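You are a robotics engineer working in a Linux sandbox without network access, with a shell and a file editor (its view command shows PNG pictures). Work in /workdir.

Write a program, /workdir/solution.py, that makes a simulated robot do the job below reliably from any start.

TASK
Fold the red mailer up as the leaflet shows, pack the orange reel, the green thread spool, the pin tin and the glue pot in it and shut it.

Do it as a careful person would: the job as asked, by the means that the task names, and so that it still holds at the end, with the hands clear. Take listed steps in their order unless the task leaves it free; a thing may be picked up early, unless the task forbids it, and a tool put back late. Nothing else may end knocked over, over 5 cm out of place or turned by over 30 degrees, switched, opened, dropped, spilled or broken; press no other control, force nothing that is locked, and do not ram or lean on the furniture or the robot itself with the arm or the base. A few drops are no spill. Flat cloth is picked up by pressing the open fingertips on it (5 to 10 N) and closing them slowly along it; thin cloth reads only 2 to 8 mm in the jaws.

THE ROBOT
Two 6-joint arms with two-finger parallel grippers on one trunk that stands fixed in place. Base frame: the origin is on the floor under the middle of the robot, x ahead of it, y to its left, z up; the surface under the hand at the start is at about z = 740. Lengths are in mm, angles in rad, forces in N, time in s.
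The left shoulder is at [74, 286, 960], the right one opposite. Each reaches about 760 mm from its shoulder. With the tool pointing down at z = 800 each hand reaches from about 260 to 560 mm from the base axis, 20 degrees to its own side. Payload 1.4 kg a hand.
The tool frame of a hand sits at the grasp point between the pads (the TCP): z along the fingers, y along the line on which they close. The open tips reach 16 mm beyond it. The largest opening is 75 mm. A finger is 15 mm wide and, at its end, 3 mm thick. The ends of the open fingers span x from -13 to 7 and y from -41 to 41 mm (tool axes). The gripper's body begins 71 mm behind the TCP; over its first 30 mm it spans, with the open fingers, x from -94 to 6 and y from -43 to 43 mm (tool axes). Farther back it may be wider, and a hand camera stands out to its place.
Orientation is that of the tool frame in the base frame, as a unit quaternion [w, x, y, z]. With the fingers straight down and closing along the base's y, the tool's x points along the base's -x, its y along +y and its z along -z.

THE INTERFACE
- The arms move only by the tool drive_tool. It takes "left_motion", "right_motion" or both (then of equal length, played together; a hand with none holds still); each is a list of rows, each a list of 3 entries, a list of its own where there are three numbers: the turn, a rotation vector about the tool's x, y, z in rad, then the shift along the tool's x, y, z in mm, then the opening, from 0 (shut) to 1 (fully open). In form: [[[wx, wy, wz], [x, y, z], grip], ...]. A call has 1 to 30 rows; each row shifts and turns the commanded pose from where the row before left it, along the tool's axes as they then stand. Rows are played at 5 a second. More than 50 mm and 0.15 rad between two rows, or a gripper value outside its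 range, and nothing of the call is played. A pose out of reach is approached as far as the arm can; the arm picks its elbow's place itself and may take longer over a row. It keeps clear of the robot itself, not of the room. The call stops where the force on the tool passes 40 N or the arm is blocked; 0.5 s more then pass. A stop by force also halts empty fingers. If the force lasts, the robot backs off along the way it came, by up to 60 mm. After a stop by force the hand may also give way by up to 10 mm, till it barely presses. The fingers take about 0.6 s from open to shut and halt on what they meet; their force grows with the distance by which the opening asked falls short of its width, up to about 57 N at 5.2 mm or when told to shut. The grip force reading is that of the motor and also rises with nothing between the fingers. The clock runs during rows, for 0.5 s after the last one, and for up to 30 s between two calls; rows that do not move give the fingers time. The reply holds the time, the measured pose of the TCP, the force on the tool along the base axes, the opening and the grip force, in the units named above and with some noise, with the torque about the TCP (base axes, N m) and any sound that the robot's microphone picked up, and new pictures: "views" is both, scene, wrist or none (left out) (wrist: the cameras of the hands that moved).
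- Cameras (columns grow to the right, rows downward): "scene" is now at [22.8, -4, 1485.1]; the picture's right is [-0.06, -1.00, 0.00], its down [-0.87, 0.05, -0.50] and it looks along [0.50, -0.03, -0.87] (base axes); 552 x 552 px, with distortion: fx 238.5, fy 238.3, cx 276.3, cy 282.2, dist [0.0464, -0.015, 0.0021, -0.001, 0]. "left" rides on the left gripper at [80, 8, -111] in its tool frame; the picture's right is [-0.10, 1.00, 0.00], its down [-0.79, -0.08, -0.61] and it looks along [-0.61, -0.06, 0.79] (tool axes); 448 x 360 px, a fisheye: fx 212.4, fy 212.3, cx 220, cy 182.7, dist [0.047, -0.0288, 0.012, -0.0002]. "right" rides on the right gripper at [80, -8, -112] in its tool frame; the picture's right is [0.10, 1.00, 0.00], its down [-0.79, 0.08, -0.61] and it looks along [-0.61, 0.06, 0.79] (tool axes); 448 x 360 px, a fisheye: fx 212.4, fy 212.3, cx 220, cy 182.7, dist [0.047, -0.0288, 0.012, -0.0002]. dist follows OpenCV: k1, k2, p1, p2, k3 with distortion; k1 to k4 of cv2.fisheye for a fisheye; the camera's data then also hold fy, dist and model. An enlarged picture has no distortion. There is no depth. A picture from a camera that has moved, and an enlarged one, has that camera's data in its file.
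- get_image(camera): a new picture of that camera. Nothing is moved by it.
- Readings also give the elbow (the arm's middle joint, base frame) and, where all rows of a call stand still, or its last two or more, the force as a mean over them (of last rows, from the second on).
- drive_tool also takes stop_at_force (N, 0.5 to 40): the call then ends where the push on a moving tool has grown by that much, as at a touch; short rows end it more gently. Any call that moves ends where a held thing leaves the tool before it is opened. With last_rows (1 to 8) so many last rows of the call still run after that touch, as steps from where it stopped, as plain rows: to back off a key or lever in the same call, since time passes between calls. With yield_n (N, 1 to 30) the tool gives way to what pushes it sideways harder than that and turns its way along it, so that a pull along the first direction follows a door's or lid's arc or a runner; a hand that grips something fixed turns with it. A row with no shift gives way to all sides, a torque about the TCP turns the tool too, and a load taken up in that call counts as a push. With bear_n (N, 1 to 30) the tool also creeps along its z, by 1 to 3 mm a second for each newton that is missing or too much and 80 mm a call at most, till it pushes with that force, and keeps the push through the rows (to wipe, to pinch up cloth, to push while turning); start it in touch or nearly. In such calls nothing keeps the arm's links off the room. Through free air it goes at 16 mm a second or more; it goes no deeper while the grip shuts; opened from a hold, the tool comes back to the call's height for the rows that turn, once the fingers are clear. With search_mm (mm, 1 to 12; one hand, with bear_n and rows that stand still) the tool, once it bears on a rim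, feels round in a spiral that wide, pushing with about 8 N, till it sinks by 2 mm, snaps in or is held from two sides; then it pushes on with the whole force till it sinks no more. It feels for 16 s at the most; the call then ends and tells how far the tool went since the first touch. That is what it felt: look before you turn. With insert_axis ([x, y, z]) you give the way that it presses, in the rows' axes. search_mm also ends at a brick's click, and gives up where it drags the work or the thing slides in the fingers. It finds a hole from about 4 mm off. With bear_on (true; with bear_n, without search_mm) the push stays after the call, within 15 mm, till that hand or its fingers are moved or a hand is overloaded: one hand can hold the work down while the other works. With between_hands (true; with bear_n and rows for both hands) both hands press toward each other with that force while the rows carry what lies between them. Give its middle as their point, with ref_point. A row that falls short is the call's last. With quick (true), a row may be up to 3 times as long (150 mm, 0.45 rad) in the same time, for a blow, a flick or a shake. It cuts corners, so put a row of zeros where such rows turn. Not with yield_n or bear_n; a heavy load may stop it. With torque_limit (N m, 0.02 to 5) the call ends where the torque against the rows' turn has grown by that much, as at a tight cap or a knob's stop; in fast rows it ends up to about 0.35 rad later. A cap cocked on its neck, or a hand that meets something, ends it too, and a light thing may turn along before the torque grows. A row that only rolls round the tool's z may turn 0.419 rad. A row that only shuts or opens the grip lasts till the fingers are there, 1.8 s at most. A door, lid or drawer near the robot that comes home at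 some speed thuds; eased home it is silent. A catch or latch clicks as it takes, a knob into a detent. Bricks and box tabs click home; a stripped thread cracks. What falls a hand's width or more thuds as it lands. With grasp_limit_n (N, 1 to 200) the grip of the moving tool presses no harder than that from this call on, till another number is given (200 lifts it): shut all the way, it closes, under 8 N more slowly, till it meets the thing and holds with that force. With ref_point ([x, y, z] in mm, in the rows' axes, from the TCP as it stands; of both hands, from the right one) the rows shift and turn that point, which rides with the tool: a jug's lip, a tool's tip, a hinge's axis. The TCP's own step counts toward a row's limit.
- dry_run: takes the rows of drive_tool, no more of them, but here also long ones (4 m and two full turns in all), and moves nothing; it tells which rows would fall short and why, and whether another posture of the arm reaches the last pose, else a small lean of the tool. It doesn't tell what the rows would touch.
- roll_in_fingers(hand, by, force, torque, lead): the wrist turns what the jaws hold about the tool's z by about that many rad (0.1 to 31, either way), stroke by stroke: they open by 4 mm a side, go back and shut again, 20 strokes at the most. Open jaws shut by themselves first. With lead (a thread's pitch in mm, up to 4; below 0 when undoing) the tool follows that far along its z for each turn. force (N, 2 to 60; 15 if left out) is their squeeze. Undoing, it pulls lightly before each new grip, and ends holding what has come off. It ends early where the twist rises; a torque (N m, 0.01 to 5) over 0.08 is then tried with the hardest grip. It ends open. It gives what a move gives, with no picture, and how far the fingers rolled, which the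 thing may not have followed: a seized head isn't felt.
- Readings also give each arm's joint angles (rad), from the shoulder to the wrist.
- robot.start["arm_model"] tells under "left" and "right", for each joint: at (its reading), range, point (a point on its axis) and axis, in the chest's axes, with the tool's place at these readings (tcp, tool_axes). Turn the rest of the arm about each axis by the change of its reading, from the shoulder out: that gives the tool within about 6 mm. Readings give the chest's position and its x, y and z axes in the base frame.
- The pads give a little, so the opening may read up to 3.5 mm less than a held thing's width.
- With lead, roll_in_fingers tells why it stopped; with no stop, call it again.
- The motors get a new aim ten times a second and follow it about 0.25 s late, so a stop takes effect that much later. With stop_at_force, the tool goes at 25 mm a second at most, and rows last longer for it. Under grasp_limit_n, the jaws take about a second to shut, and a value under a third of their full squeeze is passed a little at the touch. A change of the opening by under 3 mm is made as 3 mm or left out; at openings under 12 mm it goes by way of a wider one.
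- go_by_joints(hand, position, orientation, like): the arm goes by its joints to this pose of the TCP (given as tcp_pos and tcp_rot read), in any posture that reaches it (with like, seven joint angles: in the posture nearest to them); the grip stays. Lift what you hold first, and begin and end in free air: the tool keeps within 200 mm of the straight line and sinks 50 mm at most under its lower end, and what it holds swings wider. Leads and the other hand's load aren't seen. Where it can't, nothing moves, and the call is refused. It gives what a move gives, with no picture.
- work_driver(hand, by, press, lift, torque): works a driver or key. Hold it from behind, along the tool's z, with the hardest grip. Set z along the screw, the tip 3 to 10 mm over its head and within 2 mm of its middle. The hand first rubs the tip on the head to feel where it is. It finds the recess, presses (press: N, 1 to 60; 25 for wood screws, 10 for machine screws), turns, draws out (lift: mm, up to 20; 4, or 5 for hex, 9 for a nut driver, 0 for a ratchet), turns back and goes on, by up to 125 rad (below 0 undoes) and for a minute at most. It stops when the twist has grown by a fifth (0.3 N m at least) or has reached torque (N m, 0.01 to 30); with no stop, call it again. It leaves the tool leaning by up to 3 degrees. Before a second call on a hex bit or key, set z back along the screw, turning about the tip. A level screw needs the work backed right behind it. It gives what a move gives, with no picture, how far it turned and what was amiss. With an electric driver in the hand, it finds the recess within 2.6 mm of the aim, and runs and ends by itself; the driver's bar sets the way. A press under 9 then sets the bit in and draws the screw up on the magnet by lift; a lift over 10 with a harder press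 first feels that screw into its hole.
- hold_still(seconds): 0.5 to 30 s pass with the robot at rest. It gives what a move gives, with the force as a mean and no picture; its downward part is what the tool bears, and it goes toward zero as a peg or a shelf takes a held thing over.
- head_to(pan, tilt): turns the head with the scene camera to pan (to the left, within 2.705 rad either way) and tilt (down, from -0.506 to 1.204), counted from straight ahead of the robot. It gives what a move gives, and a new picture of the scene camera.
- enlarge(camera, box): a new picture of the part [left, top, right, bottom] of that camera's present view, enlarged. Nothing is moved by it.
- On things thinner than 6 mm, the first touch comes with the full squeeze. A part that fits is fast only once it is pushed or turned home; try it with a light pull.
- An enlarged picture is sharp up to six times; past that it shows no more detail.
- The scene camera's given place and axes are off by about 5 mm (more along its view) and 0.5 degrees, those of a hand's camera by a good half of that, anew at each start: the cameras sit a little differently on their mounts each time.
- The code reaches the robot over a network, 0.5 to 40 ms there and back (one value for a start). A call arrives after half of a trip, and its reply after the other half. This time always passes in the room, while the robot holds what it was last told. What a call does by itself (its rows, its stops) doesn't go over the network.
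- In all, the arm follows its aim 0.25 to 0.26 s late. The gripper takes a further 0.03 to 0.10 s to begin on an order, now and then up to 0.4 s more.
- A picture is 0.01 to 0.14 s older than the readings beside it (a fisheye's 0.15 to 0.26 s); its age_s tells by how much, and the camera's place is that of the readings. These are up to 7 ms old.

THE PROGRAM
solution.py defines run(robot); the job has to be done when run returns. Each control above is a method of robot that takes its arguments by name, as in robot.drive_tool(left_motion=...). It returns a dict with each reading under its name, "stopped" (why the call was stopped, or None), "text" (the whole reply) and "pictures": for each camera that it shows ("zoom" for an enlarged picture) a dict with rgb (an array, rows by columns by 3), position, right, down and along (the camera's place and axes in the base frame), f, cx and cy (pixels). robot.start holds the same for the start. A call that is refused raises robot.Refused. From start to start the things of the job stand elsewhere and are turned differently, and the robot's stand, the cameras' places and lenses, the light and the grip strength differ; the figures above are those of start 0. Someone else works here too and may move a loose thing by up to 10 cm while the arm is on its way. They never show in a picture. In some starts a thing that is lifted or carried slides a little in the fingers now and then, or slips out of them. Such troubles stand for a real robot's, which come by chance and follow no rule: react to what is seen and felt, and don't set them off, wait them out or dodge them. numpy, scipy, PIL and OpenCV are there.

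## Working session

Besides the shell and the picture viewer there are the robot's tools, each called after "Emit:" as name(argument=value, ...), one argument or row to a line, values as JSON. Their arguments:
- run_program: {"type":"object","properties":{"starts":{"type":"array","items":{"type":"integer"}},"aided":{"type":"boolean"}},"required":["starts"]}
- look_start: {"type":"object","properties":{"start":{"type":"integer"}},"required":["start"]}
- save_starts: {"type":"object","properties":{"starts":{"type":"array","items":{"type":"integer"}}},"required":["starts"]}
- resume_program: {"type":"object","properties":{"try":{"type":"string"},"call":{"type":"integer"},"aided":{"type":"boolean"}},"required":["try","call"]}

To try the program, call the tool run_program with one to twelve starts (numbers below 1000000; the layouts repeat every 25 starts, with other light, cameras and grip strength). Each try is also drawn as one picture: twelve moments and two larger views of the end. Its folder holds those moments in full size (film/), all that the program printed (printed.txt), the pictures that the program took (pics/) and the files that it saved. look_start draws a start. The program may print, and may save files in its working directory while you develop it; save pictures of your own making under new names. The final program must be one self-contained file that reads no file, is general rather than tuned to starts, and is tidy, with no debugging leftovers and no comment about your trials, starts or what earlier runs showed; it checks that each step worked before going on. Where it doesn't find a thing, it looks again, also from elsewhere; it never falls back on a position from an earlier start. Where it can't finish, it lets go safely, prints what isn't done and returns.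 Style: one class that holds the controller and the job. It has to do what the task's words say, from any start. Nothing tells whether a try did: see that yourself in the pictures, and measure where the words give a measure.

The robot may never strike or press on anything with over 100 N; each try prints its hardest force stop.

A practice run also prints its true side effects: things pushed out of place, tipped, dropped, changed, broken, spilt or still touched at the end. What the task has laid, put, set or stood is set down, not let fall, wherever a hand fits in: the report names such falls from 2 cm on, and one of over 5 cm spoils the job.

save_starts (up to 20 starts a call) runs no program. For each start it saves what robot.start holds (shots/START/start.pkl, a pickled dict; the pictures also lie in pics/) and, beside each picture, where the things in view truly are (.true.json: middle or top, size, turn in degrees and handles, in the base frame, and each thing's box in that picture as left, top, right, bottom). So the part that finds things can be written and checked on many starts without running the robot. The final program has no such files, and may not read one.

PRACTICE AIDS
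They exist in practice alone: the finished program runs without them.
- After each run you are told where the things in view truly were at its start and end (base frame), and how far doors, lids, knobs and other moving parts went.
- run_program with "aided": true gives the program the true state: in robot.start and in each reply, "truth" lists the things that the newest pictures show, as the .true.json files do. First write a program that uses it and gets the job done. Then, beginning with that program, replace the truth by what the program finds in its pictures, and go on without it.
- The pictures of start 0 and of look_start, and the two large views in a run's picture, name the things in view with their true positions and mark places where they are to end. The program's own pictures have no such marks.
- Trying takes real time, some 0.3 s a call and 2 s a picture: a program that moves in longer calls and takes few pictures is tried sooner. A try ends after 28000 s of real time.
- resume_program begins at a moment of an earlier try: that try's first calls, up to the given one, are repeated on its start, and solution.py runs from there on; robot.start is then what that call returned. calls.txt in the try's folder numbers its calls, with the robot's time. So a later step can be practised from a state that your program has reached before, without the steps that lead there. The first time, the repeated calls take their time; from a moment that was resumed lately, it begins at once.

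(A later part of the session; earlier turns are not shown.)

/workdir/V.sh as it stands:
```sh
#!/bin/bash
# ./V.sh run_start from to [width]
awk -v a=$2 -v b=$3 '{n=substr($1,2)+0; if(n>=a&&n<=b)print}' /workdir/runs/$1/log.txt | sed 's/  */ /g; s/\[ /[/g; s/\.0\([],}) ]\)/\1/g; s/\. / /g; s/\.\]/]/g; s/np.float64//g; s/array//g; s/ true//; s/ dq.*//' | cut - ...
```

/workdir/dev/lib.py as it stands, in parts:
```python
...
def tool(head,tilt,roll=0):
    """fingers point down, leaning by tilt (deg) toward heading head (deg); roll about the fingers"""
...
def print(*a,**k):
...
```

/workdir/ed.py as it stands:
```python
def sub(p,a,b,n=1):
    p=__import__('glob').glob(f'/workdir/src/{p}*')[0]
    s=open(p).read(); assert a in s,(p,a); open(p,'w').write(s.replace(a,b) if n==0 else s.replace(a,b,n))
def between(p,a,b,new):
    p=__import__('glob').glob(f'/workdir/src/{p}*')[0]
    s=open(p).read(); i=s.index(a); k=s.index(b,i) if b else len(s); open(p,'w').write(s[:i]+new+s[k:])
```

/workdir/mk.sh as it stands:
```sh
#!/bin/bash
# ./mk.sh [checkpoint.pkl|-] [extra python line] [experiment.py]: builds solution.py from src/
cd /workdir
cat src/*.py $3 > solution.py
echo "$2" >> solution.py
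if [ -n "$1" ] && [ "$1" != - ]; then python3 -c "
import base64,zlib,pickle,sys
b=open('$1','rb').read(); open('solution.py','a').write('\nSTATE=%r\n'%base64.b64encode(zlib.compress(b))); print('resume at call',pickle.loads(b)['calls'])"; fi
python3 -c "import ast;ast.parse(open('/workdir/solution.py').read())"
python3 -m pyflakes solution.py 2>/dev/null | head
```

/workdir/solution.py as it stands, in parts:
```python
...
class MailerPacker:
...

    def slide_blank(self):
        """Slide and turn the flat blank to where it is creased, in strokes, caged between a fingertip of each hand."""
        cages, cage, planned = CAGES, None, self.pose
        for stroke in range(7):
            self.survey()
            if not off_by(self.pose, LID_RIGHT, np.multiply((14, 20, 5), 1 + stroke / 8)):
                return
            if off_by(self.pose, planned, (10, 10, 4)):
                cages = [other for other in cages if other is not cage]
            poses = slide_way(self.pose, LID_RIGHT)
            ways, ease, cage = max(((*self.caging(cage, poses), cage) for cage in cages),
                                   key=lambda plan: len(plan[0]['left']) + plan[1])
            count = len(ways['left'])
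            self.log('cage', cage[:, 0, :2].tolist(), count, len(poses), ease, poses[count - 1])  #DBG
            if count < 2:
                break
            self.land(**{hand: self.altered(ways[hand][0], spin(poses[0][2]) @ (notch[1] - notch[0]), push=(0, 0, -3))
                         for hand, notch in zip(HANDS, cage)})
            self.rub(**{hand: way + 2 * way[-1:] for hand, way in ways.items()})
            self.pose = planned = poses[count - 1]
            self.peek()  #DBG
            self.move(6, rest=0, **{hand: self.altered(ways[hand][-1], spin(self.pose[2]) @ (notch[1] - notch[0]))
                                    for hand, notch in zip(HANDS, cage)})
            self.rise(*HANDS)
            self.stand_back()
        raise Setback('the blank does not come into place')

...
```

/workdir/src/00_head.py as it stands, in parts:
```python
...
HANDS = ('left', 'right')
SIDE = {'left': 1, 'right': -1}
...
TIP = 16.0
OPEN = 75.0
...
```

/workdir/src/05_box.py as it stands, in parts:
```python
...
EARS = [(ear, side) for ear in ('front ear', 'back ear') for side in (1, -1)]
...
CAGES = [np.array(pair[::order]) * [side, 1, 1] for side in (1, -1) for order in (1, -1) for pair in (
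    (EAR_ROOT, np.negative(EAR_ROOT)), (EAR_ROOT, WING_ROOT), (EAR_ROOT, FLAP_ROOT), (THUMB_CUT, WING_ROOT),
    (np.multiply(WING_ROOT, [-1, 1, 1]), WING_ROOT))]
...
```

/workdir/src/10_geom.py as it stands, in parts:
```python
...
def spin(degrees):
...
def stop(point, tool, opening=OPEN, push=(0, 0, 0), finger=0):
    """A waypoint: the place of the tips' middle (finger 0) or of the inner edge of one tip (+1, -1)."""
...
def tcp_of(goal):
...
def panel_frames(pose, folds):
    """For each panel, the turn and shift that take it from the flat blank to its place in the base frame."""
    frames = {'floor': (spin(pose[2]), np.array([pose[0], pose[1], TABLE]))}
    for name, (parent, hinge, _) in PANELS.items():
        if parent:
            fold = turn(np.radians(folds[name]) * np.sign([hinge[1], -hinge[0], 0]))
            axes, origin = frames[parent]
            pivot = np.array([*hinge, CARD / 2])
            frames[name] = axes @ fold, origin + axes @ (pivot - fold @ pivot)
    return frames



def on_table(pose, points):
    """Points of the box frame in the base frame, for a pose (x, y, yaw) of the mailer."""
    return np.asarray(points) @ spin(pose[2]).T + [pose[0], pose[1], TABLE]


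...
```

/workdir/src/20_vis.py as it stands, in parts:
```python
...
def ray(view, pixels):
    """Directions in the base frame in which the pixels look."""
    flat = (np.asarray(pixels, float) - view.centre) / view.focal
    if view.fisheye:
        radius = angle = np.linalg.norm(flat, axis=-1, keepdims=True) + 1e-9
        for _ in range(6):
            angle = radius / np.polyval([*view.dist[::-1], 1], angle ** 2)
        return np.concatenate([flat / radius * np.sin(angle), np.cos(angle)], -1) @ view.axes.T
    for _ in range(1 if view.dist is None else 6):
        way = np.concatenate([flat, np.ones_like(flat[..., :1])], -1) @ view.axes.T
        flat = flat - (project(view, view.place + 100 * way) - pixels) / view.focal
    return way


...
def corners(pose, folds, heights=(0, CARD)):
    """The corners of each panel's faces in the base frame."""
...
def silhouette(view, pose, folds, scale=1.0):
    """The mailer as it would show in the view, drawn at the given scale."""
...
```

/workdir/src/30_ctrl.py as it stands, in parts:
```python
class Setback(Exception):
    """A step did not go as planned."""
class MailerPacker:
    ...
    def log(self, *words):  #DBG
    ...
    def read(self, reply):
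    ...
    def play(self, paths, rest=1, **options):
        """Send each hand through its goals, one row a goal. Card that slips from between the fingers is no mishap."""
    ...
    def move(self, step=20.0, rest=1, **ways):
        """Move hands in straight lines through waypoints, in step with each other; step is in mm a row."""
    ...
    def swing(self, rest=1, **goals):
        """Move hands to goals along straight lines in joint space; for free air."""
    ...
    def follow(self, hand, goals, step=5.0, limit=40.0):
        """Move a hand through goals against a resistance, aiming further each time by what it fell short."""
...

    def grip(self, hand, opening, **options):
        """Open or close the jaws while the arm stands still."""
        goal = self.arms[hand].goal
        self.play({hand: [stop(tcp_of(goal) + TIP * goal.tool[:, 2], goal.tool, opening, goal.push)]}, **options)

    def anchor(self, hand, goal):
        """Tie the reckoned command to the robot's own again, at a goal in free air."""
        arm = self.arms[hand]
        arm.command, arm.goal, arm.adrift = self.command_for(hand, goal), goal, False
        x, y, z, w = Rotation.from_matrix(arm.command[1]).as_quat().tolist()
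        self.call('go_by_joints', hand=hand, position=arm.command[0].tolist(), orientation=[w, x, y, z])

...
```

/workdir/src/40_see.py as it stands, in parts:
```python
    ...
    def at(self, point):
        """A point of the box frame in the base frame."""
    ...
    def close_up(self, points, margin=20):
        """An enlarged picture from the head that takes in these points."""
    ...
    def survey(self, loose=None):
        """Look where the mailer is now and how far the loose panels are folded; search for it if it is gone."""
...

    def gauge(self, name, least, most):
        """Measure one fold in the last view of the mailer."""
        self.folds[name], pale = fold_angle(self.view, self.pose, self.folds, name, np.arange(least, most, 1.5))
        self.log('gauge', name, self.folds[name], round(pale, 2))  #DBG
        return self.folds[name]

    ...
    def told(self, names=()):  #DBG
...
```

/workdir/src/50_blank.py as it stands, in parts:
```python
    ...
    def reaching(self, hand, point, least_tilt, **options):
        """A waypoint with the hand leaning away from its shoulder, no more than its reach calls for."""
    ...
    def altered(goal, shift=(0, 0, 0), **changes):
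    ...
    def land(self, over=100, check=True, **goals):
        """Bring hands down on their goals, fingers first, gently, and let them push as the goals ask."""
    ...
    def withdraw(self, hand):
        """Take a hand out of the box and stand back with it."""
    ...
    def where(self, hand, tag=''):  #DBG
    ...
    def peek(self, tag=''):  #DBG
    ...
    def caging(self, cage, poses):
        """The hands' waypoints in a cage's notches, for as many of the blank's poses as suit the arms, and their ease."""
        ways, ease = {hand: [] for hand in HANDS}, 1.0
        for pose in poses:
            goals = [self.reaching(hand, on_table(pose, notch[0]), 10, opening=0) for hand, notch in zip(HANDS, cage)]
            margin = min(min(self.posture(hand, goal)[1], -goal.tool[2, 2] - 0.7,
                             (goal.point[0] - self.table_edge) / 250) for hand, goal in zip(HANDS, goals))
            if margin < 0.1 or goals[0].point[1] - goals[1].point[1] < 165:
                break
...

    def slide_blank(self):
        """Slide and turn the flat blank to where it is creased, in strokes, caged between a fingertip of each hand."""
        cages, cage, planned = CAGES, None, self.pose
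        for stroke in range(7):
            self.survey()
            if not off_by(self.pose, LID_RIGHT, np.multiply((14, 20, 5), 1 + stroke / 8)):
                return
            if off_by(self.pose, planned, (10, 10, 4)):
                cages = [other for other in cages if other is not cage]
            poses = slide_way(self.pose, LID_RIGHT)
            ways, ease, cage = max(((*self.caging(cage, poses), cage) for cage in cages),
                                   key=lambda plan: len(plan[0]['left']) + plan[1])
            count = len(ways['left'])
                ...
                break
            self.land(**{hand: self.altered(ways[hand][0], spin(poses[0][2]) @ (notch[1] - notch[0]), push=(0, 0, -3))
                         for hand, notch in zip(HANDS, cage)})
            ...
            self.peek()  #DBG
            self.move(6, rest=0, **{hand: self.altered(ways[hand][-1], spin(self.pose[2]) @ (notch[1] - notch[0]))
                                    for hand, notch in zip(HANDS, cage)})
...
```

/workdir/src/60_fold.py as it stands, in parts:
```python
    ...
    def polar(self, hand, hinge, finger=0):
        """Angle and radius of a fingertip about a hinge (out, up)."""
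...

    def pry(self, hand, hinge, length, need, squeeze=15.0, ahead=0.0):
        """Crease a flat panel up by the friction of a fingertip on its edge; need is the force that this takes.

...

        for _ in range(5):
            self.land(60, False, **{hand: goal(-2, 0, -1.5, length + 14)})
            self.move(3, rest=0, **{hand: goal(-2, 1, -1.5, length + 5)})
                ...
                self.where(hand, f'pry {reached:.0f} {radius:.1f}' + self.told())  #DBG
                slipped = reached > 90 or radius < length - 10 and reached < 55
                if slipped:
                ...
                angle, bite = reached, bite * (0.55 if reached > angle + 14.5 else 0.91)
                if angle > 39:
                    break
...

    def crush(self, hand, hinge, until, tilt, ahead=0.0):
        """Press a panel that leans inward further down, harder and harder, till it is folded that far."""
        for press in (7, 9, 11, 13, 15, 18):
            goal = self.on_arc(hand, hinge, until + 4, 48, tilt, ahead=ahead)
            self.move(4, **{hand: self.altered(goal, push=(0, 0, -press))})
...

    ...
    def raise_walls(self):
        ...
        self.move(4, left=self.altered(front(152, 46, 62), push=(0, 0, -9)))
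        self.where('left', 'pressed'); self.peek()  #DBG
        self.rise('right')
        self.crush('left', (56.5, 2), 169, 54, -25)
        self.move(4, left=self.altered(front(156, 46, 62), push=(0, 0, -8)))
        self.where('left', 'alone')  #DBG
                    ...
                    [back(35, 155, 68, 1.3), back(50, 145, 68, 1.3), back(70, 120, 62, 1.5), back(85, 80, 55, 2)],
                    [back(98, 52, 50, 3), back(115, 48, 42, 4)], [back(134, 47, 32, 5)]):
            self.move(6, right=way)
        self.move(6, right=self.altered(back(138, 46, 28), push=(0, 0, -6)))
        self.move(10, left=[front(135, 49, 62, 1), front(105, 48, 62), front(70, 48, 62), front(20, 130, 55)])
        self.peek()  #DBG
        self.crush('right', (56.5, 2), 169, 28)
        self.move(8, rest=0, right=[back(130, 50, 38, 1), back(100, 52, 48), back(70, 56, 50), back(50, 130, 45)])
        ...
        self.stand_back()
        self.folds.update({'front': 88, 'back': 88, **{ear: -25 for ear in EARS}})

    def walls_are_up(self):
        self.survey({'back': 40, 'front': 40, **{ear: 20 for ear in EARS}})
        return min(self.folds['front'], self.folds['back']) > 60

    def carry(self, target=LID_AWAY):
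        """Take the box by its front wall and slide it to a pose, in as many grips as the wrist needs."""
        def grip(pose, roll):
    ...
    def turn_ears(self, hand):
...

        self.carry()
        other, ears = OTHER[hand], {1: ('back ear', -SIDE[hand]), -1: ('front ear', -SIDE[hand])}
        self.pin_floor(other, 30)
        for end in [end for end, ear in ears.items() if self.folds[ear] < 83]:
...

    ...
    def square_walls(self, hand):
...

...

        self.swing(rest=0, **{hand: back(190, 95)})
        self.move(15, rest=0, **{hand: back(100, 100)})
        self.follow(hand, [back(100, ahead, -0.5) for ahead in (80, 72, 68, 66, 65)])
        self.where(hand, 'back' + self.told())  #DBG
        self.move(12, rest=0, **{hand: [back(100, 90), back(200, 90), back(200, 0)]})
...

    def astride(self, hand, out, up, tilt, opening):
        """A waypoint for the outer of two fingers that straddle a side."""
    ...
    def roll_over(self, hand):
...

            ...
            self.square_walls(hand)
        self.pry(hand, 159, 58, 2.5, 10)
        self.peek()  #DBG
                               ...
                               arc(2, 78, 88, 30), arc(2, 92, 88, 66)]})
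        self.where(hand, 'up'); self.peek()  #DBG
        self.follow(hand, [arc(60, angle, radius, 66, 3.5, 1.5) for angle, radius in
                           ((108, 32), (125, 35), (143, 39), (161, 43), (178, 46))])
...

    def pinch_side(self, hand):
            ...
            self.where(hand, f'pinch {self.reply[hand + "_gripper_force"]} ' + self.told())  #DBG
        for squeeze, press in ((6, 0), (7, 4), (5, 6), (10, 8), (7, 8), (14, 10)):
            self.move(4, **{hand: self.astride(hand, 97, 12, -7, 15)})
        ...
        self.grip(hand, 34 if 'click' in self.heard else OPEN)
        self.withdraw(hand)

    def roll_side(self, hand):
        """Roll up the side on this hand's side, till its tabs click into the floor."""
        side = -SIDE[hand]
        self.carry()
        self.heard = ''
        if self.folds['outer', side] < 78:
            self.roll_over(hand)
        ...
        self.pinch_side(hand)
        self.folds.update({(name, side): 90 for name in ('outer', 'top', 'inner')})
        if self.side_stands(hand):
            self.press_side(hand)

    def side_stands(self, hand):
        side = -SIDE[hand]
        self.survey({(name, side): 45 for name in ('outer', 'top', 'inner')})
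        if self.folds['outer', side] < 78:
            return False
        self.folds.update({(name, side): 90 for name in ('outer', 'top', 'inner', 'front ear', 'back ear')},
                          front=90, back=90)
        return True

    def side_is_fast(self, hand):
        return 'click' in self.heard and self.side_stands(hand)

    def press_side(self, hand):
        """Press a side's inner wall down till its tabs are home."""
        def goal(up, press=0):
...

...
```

```bash
cd /workdir && ./V.sh 079_start118 454 507 230 | sed 's/; the commanded pose.*//' | cut -c1-200; ./V.sh 079_start121 355 372 200 | grep -v margin
```

```text
#454 over| [409, 5] -88 t0 lefre=90 leow=90 lewt=95 leiw=10 lebe=90 riw=90 row=90 rbe=90 rfre=90 rwt=89 l [-51.7 -7.3 54.1] e [-1.1 -1.1 -4.1] F [-2.2 -1.4 6.1] w 66.3
#455 astride l [-95.8 -3.1 15.5] e [0.2 1.9 3.5] F [-4.2 -6.3 4.9] w 38.5
#456 | [409, 6] -88 t0 leiw=46 leow=90 lefre=90 lewt=99 lebe=90 riw=90 row=90 rbe=90 rfre=90 rwt=89
#462 pinch 1.5 | [411, 1] -90 t0 leiw=77 leow=89 lefre=90 lewt=88 lebe=89 frw=91 bw=88 riw=90 l [-80.7 3.1 13.2] e [5.5 8.1 5.3] F [-2.5 -1.8 2.2] w 29.1
#463 pinch 0.5 | [412, -3] -90 t0 leiw=93 leow=89 lefre=90 lewt=77 lebe=89 frw=91 bw=88 riw=90 l [-79.3 4.3 13.8] e [6.8 9.3 6 ] F [-3.6 -2 3.6] w 23.5
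#464 pinch 5.7 | [412, -4] -90 t0 leow=90 leiw=106 lefre=91 lewt=69 lebe=91 frw=91 bw=88 riw=90 l [-79.6 4.4 14.1] e [6.5 9.4 6.3] F [-2.7 -1.1 3.1] w 16.8
#465 !! stopped in row 2 (left hand): the held thing left the tool
#468 pinch 5.3 | [405, -3] -90 t0 leow=90 leiw=111 lefre=90 lewt=69 lebe=90 frw=91 bw=88 riw=90 l [-84 -1 15.6] e [5.5 4 4.5] F [2.5 2.8 0.1] w 11.4
#471 pinch 28.5 | [403, -4] -91 t1 leow=90 leiw=105 lefre=90 lewt=76 lebe=90 frw=91 bw=88 riw=90 l [-82.4 -3.6 18.2] e [7.2 1.4 7.1] F [3.2 2.8 1.3] w 9.3
#472 pinch 28.1 | [403, -10] -92 t0 leow=90 leiw=105 lefre=90 lewt=76 lebe=90 frw=91 bw=88 riw=90 l [-77.9 -4 13.6] e [11.6 1 6.5] F [-0.8 -1.9 11 ] w 9.3
#473 !! stopped in row 2 (left hand): the force on the tool passed its limit at 40 N (the readings are from after the stop)
#473 == SETBACK stopped in row 2 (left hand): the force on the tool passed its limit at 40 N (the readings are from after the stop)
#474 == | [403, -9] -92 t0 leow=90 leiw=102 lefre=90 lewt=77 lebe=90 frw=91 bw=88 riw=90
#480 == failed | [405, -14] -91 t0 
#481 survey [406.7 -14.3 -91.1] {'back': 90} 172 0.8 0.218 | [405, -14] -91 t0 
#485 survey [406.7 -13.5 -91.2] {} 113 0.73 0.313 | [405, -14] -91 t0 rwt=89 frw=91 rfre=90 riw=90 row=90 rbe=90 bw=88 tfl=24
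#487 survey [440.4 27 -172.2] {} 15 0.35 0.19 | [405, -14] -91 t0 rwt=89 frw=91 rfre=90 riw=90 row=90 rbe=90 bw=88 tfl=24
#488 survey [444.1 21 179.3] {} 66 0.77 0.163 | [405, -14] -91 t0 rwt=89 frw=91 rfre=90 riw=90 row=90 rbe=90 bw=88 tfl=24
#488 == SETBACK the mailer has moved
#489 == | [405, -14] -91 t0 rwt=89 frw=91 rfre=90 riw=90 row=90 rbe=90 bw=88 tfl=24
#493 == failed | [405, -14] -91 t0 
#494 survey [429.3 9.2 -163.5] {'back': 81} 16 0.3 0.149 | [405, -14] -91 t0 
#495 survey [438.1 20.2 -168.4] {'back': 75} 29 0.32 0.149 | [405, -14] -91 t0 
#498 survey [413.4 -47.8 176.1] {} 26 0.53 0.146 | [396, -72] -104 t0 lewt=78 leow=90 leiw=101 lefre=90 lebe=90 frw=91 bw=88 tfl=24
#499 survey [414.8 -48 176.2] {} 28 0.57 0.145 | [396, -72] -104 t0 lewt=78 leow=90 leiw=101 lefre=90 lebe=90 frw=91 bw=88 tfl=24
#499 == SETBACK the mailer has moved
#500 == | [396, -72] -104 t0 lewt=78 leow=90 leiw=101 lefre=90 lebe=90 frw=91 bw=88 tfl=24
#502 !! margin ['left'] -0.04
#505 == failed | [393, -82] -107 t0 rwt=89 row=90 rbe=90 riw=90 rfre=90 tfl=24
#506 survey [436.6 -57.5 171.9] {'back': 71} 31 0.38 0.142 | [393, -82] -107 t0 rwt=89 row=90 rbe=90 riw=90 rfre=90 tfl=24
#506 == SETBACK the box does not come into place
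#507 == | [393, -82] -107 t0 rwt=89 row=90 rbe=90 riw=90 rfre=90 tfl=24
#507 == failed | [393, -82] -107 t0 rwt=89 row=90 rbe=90 riw=90 rfre=90 tfl=24
#361 pry 15 55.8| [412, -2] -90 t0 riw=7 rwt=7 lefre=89 lebe=84 bw=88 frw=91 rbe=84 r [213 1.4 16.1] e [-0.8 1.4 2.5] F [10.4 -0.7 -3 ] w 24.8
#362 pry 31 57.5| [412, -2] -90 t0 riw=14 lefre=89 lebe=84 rwt=14 bw=88 frw=91 rbe=84 rfre=89 r [208.4 1.3 31.5] e [-0.2 1.3 3.5] F [7.3 -0.6 -3.2] w 24.5
#363 pry 43 60.5| [412, -2] -90 t0 riw=15 lefre=89 lebe=84 rwt=17 bw=88 frw=91 row=5 rbe=84 rfre=89 r [203.6 1.1 42.9] e [4.2 1.1 2.1] F [5.4 0.2 -2.8] w 24.5
#365 | [412, -2] -90 t0 lefre=89 lebe=84 bw=88 frw=91 rwt=2
#368 up r [90.6 -5.2 92.5] e [0.4 -0.2 2.6] F [1.3 1.2 3.6] w 65.5
#369 | [412, -2] -90 t0 rfre=89 lefre=89 lebe=84 bw=88 frw=91 rbe=84 rwt=4
```

```bash
cd /workdir && cat > /tmp/e5.py <<'EOF'
exec(open('/workdir/ed.py').read())
# grip limit
between('30', "    def grip(self, hand", "    def anchor(", '''    def grip(self, hand, opening, limit=200):
        """Open or close the jaws while the arm stands still; they squeeze no harder than the limit from now on."""
        goal = self.arms[hand].goal
        self.play({hand: [stop(tcp_of(goal) + TIP * goal.tool[:, 2], goal.tool, opening, goal.push)]},
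                  grasp_limit_n=limit)

''')
between('60', "        for squeeze, press in ((6, 0)", "        self.withdraw(hand)\n\n    def roll_side", '''        for squeeze, press in ((6, 3), (7, 4), (5, 6), (10, 8), (7, 8), (14, 10), (6, 6), (20, 10)):
            self.move(4, **{hand: self.astride(hand, 97, 12, -7, 15)})
            self.grip(hand, 0, squeeze)
            self.where(hand, f'pinch {self.reply[hand + "_gripper_force"]} ' + self.told())  #DBG
            if 'click' not in self.heard:
                level = self.arms[hand].goal
                self.move(3, **{hand: self.altered(level, (0, 0, -3), push=(0, 0, -press))})
                self.where(hand, f'pinch {self.reply[hand + "_gripper_force"]} ' + self.told())  #DBG
                self.move(6, rest=0, **{hand: self.altered(level, (0, 0, -2))})
            self.grip(hand, 15, squeeze)
            if 'click' in self.heard:
                break
        self.grip(hand, 34 if 'click' in self.heard else OPEN)
''')
# pry
sub('60', "def pry(self, hand, hinge, length, need, squeeze=15.0, ahead=0.0):", "def pry(self, hand, hinge, length, need, squeeze=15.0, enough=39.0, ahead=0.0):")
sub('60', "slipped = reached > 90 or radius < length - 10 and reached < 55", "slipped = reached > (angle + 28 if angle < 29 else 90) or radius < length - 10 and reached < 55")
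sub('60', "                if angle > 39:", "                if angle > enough:")
sub('60', "            if angle > 39:", "            if angle > enough:")
sub('60', "self.pry(hand, 159, 58, 2.5, 10)", "self.pry(hand, 159, 58, 2.5, 10, 46)")
sub('60', """        for _ in range(5):
            self.land(60, False""", """        for _ in range(6):
            self.land(60, False""")
# hypotheses
sub('40', "    def gauge(self, name", '''    def choose(self, *guesses):
        """Take on that one of several guesses at some folds which a new picture bears out best; tells its number."""
        states = [{**self.folds, **guess} for guess in guesses]
        view = self.close_up(np.vstack([face for folds in states for face in corners(self.pose, folds)]), 30)
        evidence = view.card.astype('f4') - view.bare
        best = np.argmax([(silhouette(view, self.pose, folds) * evidence).sum() for folds in states])
        self.log('choose', best, [int((silhouette(view, self.pose, folds) * evidence).sum()) for folds in states], self.told())  #DBG
        self.folds = states[best]
        return best

    def gauge(self, name''')
sub('10', "def on_table(pose, points):", '''def side_folds(hand, *angles):
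    """The folds of the outer wall, the top and the inner wall on a hand's side of the box."""
    return {(name, -SIDE[hand]): angle for name, angle in zip(('outer', 'top', 'inner'), angles)}


def on_table(pose, points):''')
sub('10', "    return frames\n\n\n\ndef", "    return frames\n\n\ndef")
sub('60', """        self.where(hand, 'up'); self.peek()  #DBG
""", """        self.where(hand, 'up')  #DBG
        if not self.choose(side_folds(hand, 0, 0, 0), side_folds(hand, 87, 15, 5)):
            raise Setback('the finger has not got under the side')
""")
between('60', "        self.folds.update({(name, side): 90 for name in ('outer', 'top', 'inner')})\n        if self.side_stands", "    def press_side", '''        if self.side_stands(hand):
            self.press_side(hand)

    def side_stands(self, hand):
        """Look whether a side stands rolled, has sprung open or lies flat."""
        rolled = side_folds(hand, 90, 90, 90)
        if self.choose(rolled, side_folds(hand, 50, 55, 55), side_folds(hand, 45, 10, 5), side_folds(hand, 0, 0, 0)):
            self.survey(side_folds(hand, 25, 30, 30))
            return False
        self.folds.update({(ear, -SIDE[hand]): 90 for ear in ('front ear', 'back ear')}, front=90, back=90)
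        self.survey()
        return True

    def side_is_fast(self, hand):
        return self.side_stands(hand) and 'click' in self.heard

''')
sub('60', """        side = -SIDE[hand]
        self.carry()
        self.heard = ''
        if self.folds['outer', side] < 78:""", """        self.carry()
        self.heard = ''
        if self.folds['outer', -SIDE[hand]] < 78:""")
# walls
sub('60', """        self.where('left', 'pressed'); self.peek()  #DBG
""", """        self.where('left', 'pressed'); self.peek()  #DBG
        if self.polar('left', (56.5, 2))[0] % 360 > 166:
            raise Setback('the finger has not got under the front wall')
""")
sub('60', """                    [back(98, 52, 50, 3), back(115, 48, 42, 4)], [back(134, 47, 32, 5)]):""", """                    [back(98, 57, 50, 3), back(118, 56, 42, 4)], [back(140, 55, 32, 5)]):""")
sub('60', "self.altered(back(138, 46, 28), push=(0, 0, -6))", "self.altered(back(145, 54, 28), push=(0, 0, -6))")
sub('60', "def crush(self, hand, hinge, until, tilt, ahead=0.0):", "def crush(self, hand, hinge, until, radius, tilt, ahead=0.0):")
sub('60', "until + 4, 48, tilt", "until + 4, radius, tilt")
sub('60', "self.crush('left', (56.5, 2), 169, 54, -25)", "self.crush('left', (56.5, 2), 169, 48, 54, -25)")
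sub('60', "self.crush('right', (56.5, 2), 169, 28)", "self.crush('right', (56.5, 2), 169, 51, 28)")
sub('60', """        self.folds.update({'front': 88, 'back': 88, **{ear: -25 for ear in EARS}})

    def walls_are_up(self):
""", """
    def walls_are_up(self):
        self.choose(*({'front': front, 'back': back, **{ear: -15 * (front > 0) for ear in EARS}}
                      for front, back in ((88, 85), (88, 40), (88, 0), (0, 0))))
""")
sub('60', "self.survey({'back': 40, 'front': 40, **{ear: 20 for ear in EARS}})", "self.survey({'back': 30, 'front': 25, **{ear: 20 for ear in EARS}})")
between('60', "        self.swing(rest=0, **{hand: back(190, 95)})", "        self.where(hand, 'back' + self.told())", '''        behind = max(100, 75 + 148 / np.tan(np.radians(self.folds['back'])))
        self.swing(rest=0, **{hand: back(190, behind - 5)})
        self.move(15, rest=0, **{hand: back(100, behind)})
        self.follow(hand, [back(100, ahead, -0.5) for ahead in (behind - 20, (behind + 44) / 2, 68, 66, 65)])
''')
# cages
sub('50', """        for pose in poses:
            goals = [self.reaching(hand, on_table(pose, notch[0]), 10, opening=0) for hand, notch in zip(HANDS, cage)]
""", """        seats = cage[:, 0] + 4 * (cage[::-1, 0] - cage[:, 0]) / np.linalg.norm(cage[0, 0] - cage[1, 0])
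        for pose in poses:
            goals = [self.reaching(hand, on_table(pose, seat), 10, opening=0) for hand, seat in zip(HANDS, seats)]
""")
sub('50', "np.multiply((14, 20, 5), 1 + stroke / 8)", "np.multiply((16, 22, 5), 1 + stroke / 6)")
sub('50', "cages, cage, planned = CAGES, None, self.pose", "failed, cage, planned = [], None, self.pose")
sub('50', "                cages = [other for other in cages if other is not cage]\n", "                failed.append(id(cage))\n")
sub('50', """for cage in cages),
                                   key=lambda plan: len(plan[0]['left']) + plan[1])""", """for cage in CAGES),
                                   key=lambda plan: max(len(plan[0]['left']) - 1, 0) / 9 ** failed.count(id(plan[2]))
                                   + plan[1] / 1000)""")
sub('50', "spin(poses[0][2]) @ (notch[1] - notch[0]), push", "on_table(poses[0], notch[1]) - ways[hand][0].point, push")
sub('50', "self.altered(ways[hand][-1], spin(self.pose[2]) @ (notch[1] - notch[0]))", "self.altered(ways[hand][-1], self.at(notch[1]) - ways[hand][-1].point)")
EOF
python3 /tmp/e5.py; grep -h "left the tool" runs/079*/log.txt | wc -l; grep -h -A1 "left the tool" runs/079*/log.txt | grep -v "left the tool\|^--" | awk '{print $2}' | sort | uniq -c; grep -h " set \[" runs/079*/log.txt | awk '{print $3,$4,$5}' | awk '{gsub(/[][,]/,""); if ($2>-100 && $2<100) print}' | tr '\n' ';'; ./mk.sh runs/079_start114/ck_lane.pkl "LAST='walls'; ONCE=1"
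```

```text
39
     39 pinch
384.0 -19.0 752.0;440.0 -19.0 751.0;438.0 15.0 757.0;403.0 14.0 756.0;379.0 -10.0 752.0;435.0 -10.0 752.0;435.0 25.0 756.0;394.0 23.0 756.0;379.0 -8.0 752.0;433.0 -10.0 751.0;429.0 26.0 756.0;391.0 20.0 756.0;385.0 -4.0 752.0;441.0 -6.0 753.0;442.0 31.0 756.0;402.0 25.0 757.0;379.0 -16.0 752.0;434.0 -16.0 751.0;435.0 19.0 756.0;390.0 15.0 757.0;384.0 -20.0 752.0;439.0 -20.0 753.0;440.0 18.0 756.0;400.0 12.0 756.0;387.0 -19.0 752.0;439.0 -19.0 751.0;438.0 18.0 757.0;403.0 12.0 757.0;382.0 -6.0 751.0;437.0 -7.0 752.0;438.0 28.0 757.0;394.0 26.0 756.0;resume at call 117
```

```bash
cd /workdir && ./mk.sh && python3 - <<'EOF'
import re
s=open('/workdir/solution.py').read()
i=s.index("    def slide_blank"); print(s[i:i+2300])
EOF
```

```text
    def slide_blank(self):
        """Slide and turn the flat blank to where it is creased, in strokes, caged between a fingertip of each hand."""
        failed, cage, planned = [], None, self.pose
        for stroke in range(7):
            self.survey()
            if not off_by(self.pose, LID_RIGHT, np.multiply((16, 22, 5), 1 + stroke / 6)):
                return
            if off_by(self.pose, planned, (10, 10, 4)):
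                failed.append(id(cage))
            poses = slide_way(self.pose, LID_RIGHT)
            ways, ease, cage = max(((*self.caging(cage, poses), cage) for cage in CAGES),
                                   key=lambda plan: max(len(plan[0]['left']) - 1, 0) / 9 ** failed.count(id(plan[2]))
                                   + plan[1] / 1000)
            count = len(ways['left'])
            self.log('cage', cage[:, 0, :2].tolist(), count, len(poses), ease, poses[count - 1])  #DBG
            if count < 2:
                break
            self.land(**{hand: self.altered(ways[hand][0], on_table(poses[0], notch[1]) - ways[hand][0].point, push=(0, 0, -3))
                         for hand, notch in zip(HANDS, cage)})
            self.rub(**{hand: way + 2 * way[-1:] for hand, way in ways.items()})
            self.pose = planned = poses[count - 1]
            self.peek()  #DBG
            self.move(6, rest=0, **{hand: self.altered(ways[hand][-1], self.at(notch[1]) - ways[hand][-1].point)
                                    for hand, notch in zip(HANDS, cage)})
            self.rise(*HANDS)
            self.stand_back()
        raise Setback('the blank does not come into place')

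    # ---------------------------------------------------------------- folding

    def beside(self, hand, out, up, tilt, opening=0.0, finger=0, inward=0.0, lift=0.0, ahead=0.0, roll=90, veer=0,
               forward=0.0, lean=0):
        """A waypoint in line with the box's edges: out toward the hand's own side, and ahead, of the box's middle.

        The hand leans inward, turned forward by veer. With roll 90 its fingers are one behind the other,
        the outer one being finger 1; with roll 0 they are side by side.
        """
        side, axes = SIDE[hand], spin((self.pose[2] + 45) % 90 - 45)
        return stop(self.at([0, 0, 0]) + axes @ [ahead, side 
```

Emit:
run_program(
  starts=[114,112,103,104,107,108,110,113,115,119,120,122],
  aided=true,
)

```text
start 114: the program ran to its end; ended at 777 s after 461 calls; force stops 0; side effects: none; picture: runs/080_start114/film.png
truly, at the start (base frame, mm): red mailer middle [386.0, -66.0, 741.0], turned -84.0 degrees; orange reel middle [506.0, 219.0, 748.0], turned -11.0 degrees; red mailer inside top [390.0, -66.0, 743.0], turned -84.0 degrees; green thread spool middle [349.0, 288.0, 753.0], turned -95.0 degrees; pin tin middle [556.0, -287.0, 748.0], turned -102.0 degrees; glue pot middle [337.0, -383.0, 753.0], turned -166.0 degrees; red mailer right front ear middle [314.0, -189.0, 741.0], turned to -0.0 degrees (shut 90.0, open 0.0); red mailer right wall top middle [402.0, -221.0, 741.0], turned to 0.0 degrees (shut 90.0, open 0.0); red mailer right outer wall middle [399.0, -188.0, 741.0], turned to -0.0 degrees (shut 90.0, open 0.0); red mailer right inner wall middle [406.0, -253.0, 741.0], turned to 0.0 degrees (shut 90.0, open 0.0); red mailer front wall middle [301.0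, -75.0, 741.0], turned to 0.0 degrees (shut 90.0, open 0.0); red mailer right back ear middle [482.0, -171.0, 741.0], turned to 0.0 degrees (shut 90.0, open 0.0); red mailer left inner wall middle [366.0, 121.0, 741.0], turned to 0.0 degrees (shut 90.0, open 0.0); red mailer left wall top middle [369.0, 89.0, 741.0], turned to 0.0 degrees (shut 90.0, open 0.0); red mailer left front ear middle [289.0, 39.0, 741.0], turned to -0.0 degrees (shut 90.0, open 0.0); red mailer left outer wall middle [373.0, 56.0, 741.0], turned to -0.0 degrees (shut 90.0, open 0.0)
truly, at the end (base frame, mm): red mailer middle [411.0, 8.0, 741.0], turned -90.0 degrees; orange reel middle [513.0, 359.0, 748.0], turned 4.0 degrees; red mailer inside top [415.0, 8.0, 743.0], turned -90.0 degrees; green thread spool middle [408.0, 345.0, 753.0], turned -50.0 degrees; pin tin middle [513.0, -419.0, 748.0], turned -87.0 degrees; glue pot middle [408.0, -400.0, 753.0], turned -106.0 degrees; red mailer left inner wall middle [411.0, 197.0, 742.0], turned to 0.1 degrees (shut 90.0, open 0.0); red mailer left wall top middle [411.0, 164.0, 742.0], turned to 0.1 degrees (shut 90.0, open 0.0); red mailer right wall top middle [412.0, -122.0, 792.0], turned to 31.8 degrees (shut 90.0, open 0.0)
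truly, parts that move: red mailer right front ear turns from 90 (shut) to 0 (open) degrees: -0 at the start, -45.5 to 164.7 on the way, 88.7 at the end; red mailer right wall top turns from 90 (shut) to 0 (open) degrees: 0 at the start, -1.1 to 60 on the way, 31.8 at the end; red mailer right outer wall turns from 90 (shut) to 0 (open) degrees: -0 at the start, -0 to 90.5 on the way, 52 at the end; red mailer right inner wall turns from 90 (shut) to 0 (open) degrees: 0 at the start, 0 to 140.6 on the way, 83.7 at the end; red mailer front wall turns from 90 (shut) to 0 (open) degrees: 0 at the start, 0 to 152.6 on the way, 91 at the end; red mailer right back ear turns from 90 (shut) to 0 (open) degrees: 0 at the start, -60.8 to 163.9 on the way, 86 at the end; red mailer left inner wall turns from 90 (shut) to 0 (open) degrees: 0 at the start, 0 to 0.2 on the way, 0.1 at the end; red mailer left wall top turns from 90 (shut) to 0 (open) degrees: 0 at the start, -0.1 to 0.2 on the way, 0.1 at the end
Not done: rolling the right side, rolling the left side, folding the right wing, folding the left wing, packing the pin tin, packing the orange reel, packing the glue pot, packing the green thread spool, shutting the lid

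start 112: the program ran to its end; ended at 16 s after 22 calls; force stops 0; side effects: none; picture: runs/080_start112/film.png
truly, at the start (base frame, mm): red mailer middle [373.0, -74.0, 741.0], turned 115.0 degrees; orange reel middle [407.0, 182.0, 748.0], turned -148.0 degrees; red mailer inside top [369.0, -76.0, 743.0], turned 115.0 degrees; green thread spool middle [369.0, 300.0, 753.0], turned -48.0 degrees; pin tin middle [464.0, -344.0, 748.0], turned -51.0 degrees; glue pot middle [314.0, -416.0, 753.0], turned 65.0 degrees; red mailer left back ear middle [345.0, -214.0, 741.0], turned to 0.0 degrees (shut 90.0, open 0.0); red mailer left lid wing middle [262.0, -241.0, 741.0], turned to 0.0 degrees (shut 90.0, open 0.0); red mailer left outer wall middle [425.0, -186.0, 741.0], turned to -0.0 degrees (shut 90.0, open 0.0); red mailer back wall middle [295.0, -111.0, 741.0], turned to -0.0 degrees (shut 90.0, open 0.0); red mailer left wall top middle [439.0, -215.0, 741.0], turned to 0.0 degrees (shut 90.0, open 0.0); red mailer lid middle [218.0, -147.0, 741.0], turned to -0.0 degrees (shut 90.0, open 0.0); red mailer left inner wall middle [453.0, -245.0, 741.0], turned to 0.0 degrees (shut 90.0, open 0.0); red mailer right wall top middle [307.0, 67.0, 741.0], turned to 0.0 degrees (shut 90.0, open 0.0); red mailer right inner wall middle [293.0, 96.0, 741.0], turned to 0.0 degrees (shut 90.0, open 0.0); red mailer right outer wall middle [321.0, 37.0, 741.0], turned to -0.0 degrees (shut 90.0, open 0.0)
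truly, at the end (base frame, mm): red mailer middle [373.0, -74.0, 741.0], turned 115.0 degrees; orange reel middle [407.0, 182.0, 748.0], turned -148.0 degrees; red mailer inside top [369.0, -76.0, 743.0], turned 115.0 degrees; green thread spool middle [369.0, 300.0, 753.0], turned -48.0 degrees; pin tin middle [464.0, -344.0, 748.0], turned -51.0 degrees; glue pot middle [314.0, -416.0, 753.0], turned 65.0 degrees; red mailer left lid wing middle [262.0, -241.0, 741.0], turned to 0.0 degrees (shut 90.0, open 0.0); red mailer left back ear middle [345.0, -214.0, 741.0], turned to 0.0 degrees (shut 90.0, open 0.0); red mailer left inner wall middle [453.0, -245.0, 741.0], turned to 0.0 degrees (shut 90.0, open 0.0); red mailer left wall top middle [439.0, -215.0, 741.0], turned to 0.0 degrees (shut 90.0, open 0.0); red mailer left outer wall middle [425.0, -186.0, 741.0], turned to -0.0 degrees (shut 90.0, open 0.0); red mailer tuck flap middle [145.0, -181.0, 741.0], turned to -0.0 degrees (shut 90.0, open 0.0); red mailer lid middle [218.0, -147.0, 741.0], turned to -0.0 degrees (shut 90.0, open 0.0)
truly, parts that move: red mailer left back ear turns from 90 (shut) to 0 (open) degrees: 0 at the start, 0 to 0 on the way, 0 at the end; red mailer left lid wing turns from 90 (shut) to 0 (open) degrees: 0 at the start, 0 to 0 on the way, 0 at the end; red mailer left outer wall turns from 90 (shut) to 0 (open) degrees: -0 at the start, -0 to -0 on the way, -0 at the end; red mailer back wall turns from 90 (shut) to 0 (open) degrees: -0 at the start, -0 to -0 on the way, -0 at the end; red mailer left wall top turns from 90 (shut) to 0 (open) degrees: 0 at the start, 0 to 0 on the way, 0 at the end; red mailer lid turns from 90 (shut) to 0 (open) degrees: -0 at the start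, -0 to -0 on the way, -0 at the end; red mailer left inner wall turns from 90 (shut) to 0 (open) degrees: 0 at the start, 0 to 0 on the way, 0 at the end; red mailer right wall top turns from 90 (shut) to 0 (open) degrees: 0 at the start, 0 to 0 on the way, 0 at the end
Setback: the blank does not show clearly from the head
Setback: the blank does not show clearly from the head
Setback: the blank does not show clearly from the head
Setback: the blank does not show clearly from the head
Not done: finding the mailer, making room for it, creasing the tuck flap, raising the front and back walls, turning in the right ears, turning in the left ears, rolling the right side, rolling the left side, folding the right wing, folding the left wing, packing the pin tin, packing the orange reel, packing the glue pot, packing the green thread spool, shutting the lid

start 103: the program ran to its end; ended at 290 s after 178 calls; force stops 0; side effects: none; picture: runs/080_start103/film.png
truly, at the start (base frame, mm): red mailer middle [475.0, -125.0, 741.0], turned 100.0 degrees; orange reel middle [268.0, 217.0, 748.0], turned -113.0 degrees; red mailer inside top [471.0, -126.0, 743.0], turned 100.0 degrees; green thread spool middle [360.0, 155.0, 753.0], turned 135.0 degrees; pin tin middle [254.0, -371.0, 748.0], turned -78.0 degrees; glue pot middle [365.0, -428.0, 753.0], turned 30.0 degrees; red mailer right lid wing middle [288.0, -53.0, 741.0], turned to 0.0 degrees (shut 90.0, open 0.0); red mailer right back ear middle [371.0, -27.0, 741.0], turned to 0.0 degrees (shut 90.0, open 0.0); red mailer left lid wing middle [324.0, -257.0, 741.0], turned to 0.0 degrees (shut 90.0, open 0.0); red mailer left back ear middle [411.0, -253.0, 741.0], turned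 to 0.0 degrees (shut 90.0, open 0.0); red mailer lid middle [307.0, -155.0, 741.0], turned to -0.0 degrees (shut 90.0, open 0.0); red mailer right wall top middle [447.0, 28.0, 741.0], turned to 0.0 degrees (shut 90.0, open 0.0); red mailer right inner wall middle [442.0, 60.0, 741.0], turned to 0.0 degrees (shut 90.0, open 0.0); red mailer right outer wall middle [453.0, -4.0, 741.0], turned to -0.0 degrees (shut 90.0, open 0.0); red mailer tuck flap middle [227.0, -169.0, 741.0], turned to -0.0 degrees (shut 90.0, open 0.0); red mailer back wall middle [390.0, -140.0, 741.0], turned to -0.0 degrees (shut 90.0, open 0.0)
truly, at the end (base frame, mm): red mailer middle [475.0, -125.0, 741.0], turned 100.0 degrees; orange reel middle [268.0, 217.0, 748.0], turned -113.0 degrees; red mailer inside top [471.0, -126.0, 743.0], turned 100.0 degrees; green thread spool middle [360.0, 155.0, 753.0], turned 135.0 degrees; pin tin middle [254.0, -371.0, 748.0], turned -78.0 degrees; glue pot middle [365.0, -428.0, 753.0], turned 30.0 degrees; red mailer left lid wing middle [324.0, -257.0, 741.0], turned to 0.0 degrees (shut 90.0, open 0.0); red mailer left back ear middle [411.0, -253.0, 741.0], turned to 0.0 degrees (shut 90.0, open 0.0); red mailer left inner wall middle [507.0, -310.0, 741.0], turned to 0.0 degrees (shut 90.0, open 0.0); red mailer left wall top middle [502.0, -279.0, 741.0], turned to 0.0 degrees (shut 90.0, open 0.0); red mailer left outer wall middle [496.0, -246.0, 741.0], turned to -0.0 degrees (shut 90.0, open 0.0); red mailer tuck flap middle [227.0, -169.0, 741.0], turned to -0.0 degrees (shut 90.0, open 0.0); red mailer lid middle [307.0, -155.0, 741.0], turned to -0.0 degrees (shut 90.0, open 0.0); red mailer back wall middle [390.0, -140.0,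 741.0], turned to -0.0 degrees (shut 90.0, open 0.0)
truly, parts that move: red mailer right lid wing turns from 90 (shut) to 0 (open) degrees: 0 at the start, 0 to 0 on the way, 0 at the end; red mailer right back ear turns from 90 (shut) to 0 (open) degrees: 0 at the start, 0 to 0 on the way, 0 at the end; red mailer left lid wing turns from 90 (shut) to 0 (open) degrees: 0 at the start, 0 to 0 on the way, 0 at the end; red mailer left back ear turns from 90 (shut) to 0 (open) degrees: 0 at the start, 0 to 0 on the way, 0 at the end; red mailer lid turns from 90 (shut) to 0 (open) degrees: -0 at the start, -0 to -0 on the way, -0 at the end; red mailer right wall top turns from 90 (shut) to 0 (open) degrees: 0 at the start, 0 to 0 on the way, 0 at the end; red mailer right inner wall turns from 90 (shut) to 0 (open) degrees: 0 at the start, 0 to 0 on the way, 0 at the end; red mailer right outer wall turns from 90 (shut) to 0 (open) degrees: -0 at the start, -0 to -0 on the way, -0 at the end
Setback: the pictures from the hands do not agree
Setback: the pictures from the hands do not agree
Setback: the pictures from the hands do not agree
Setback: the pictures from the hands do not agree
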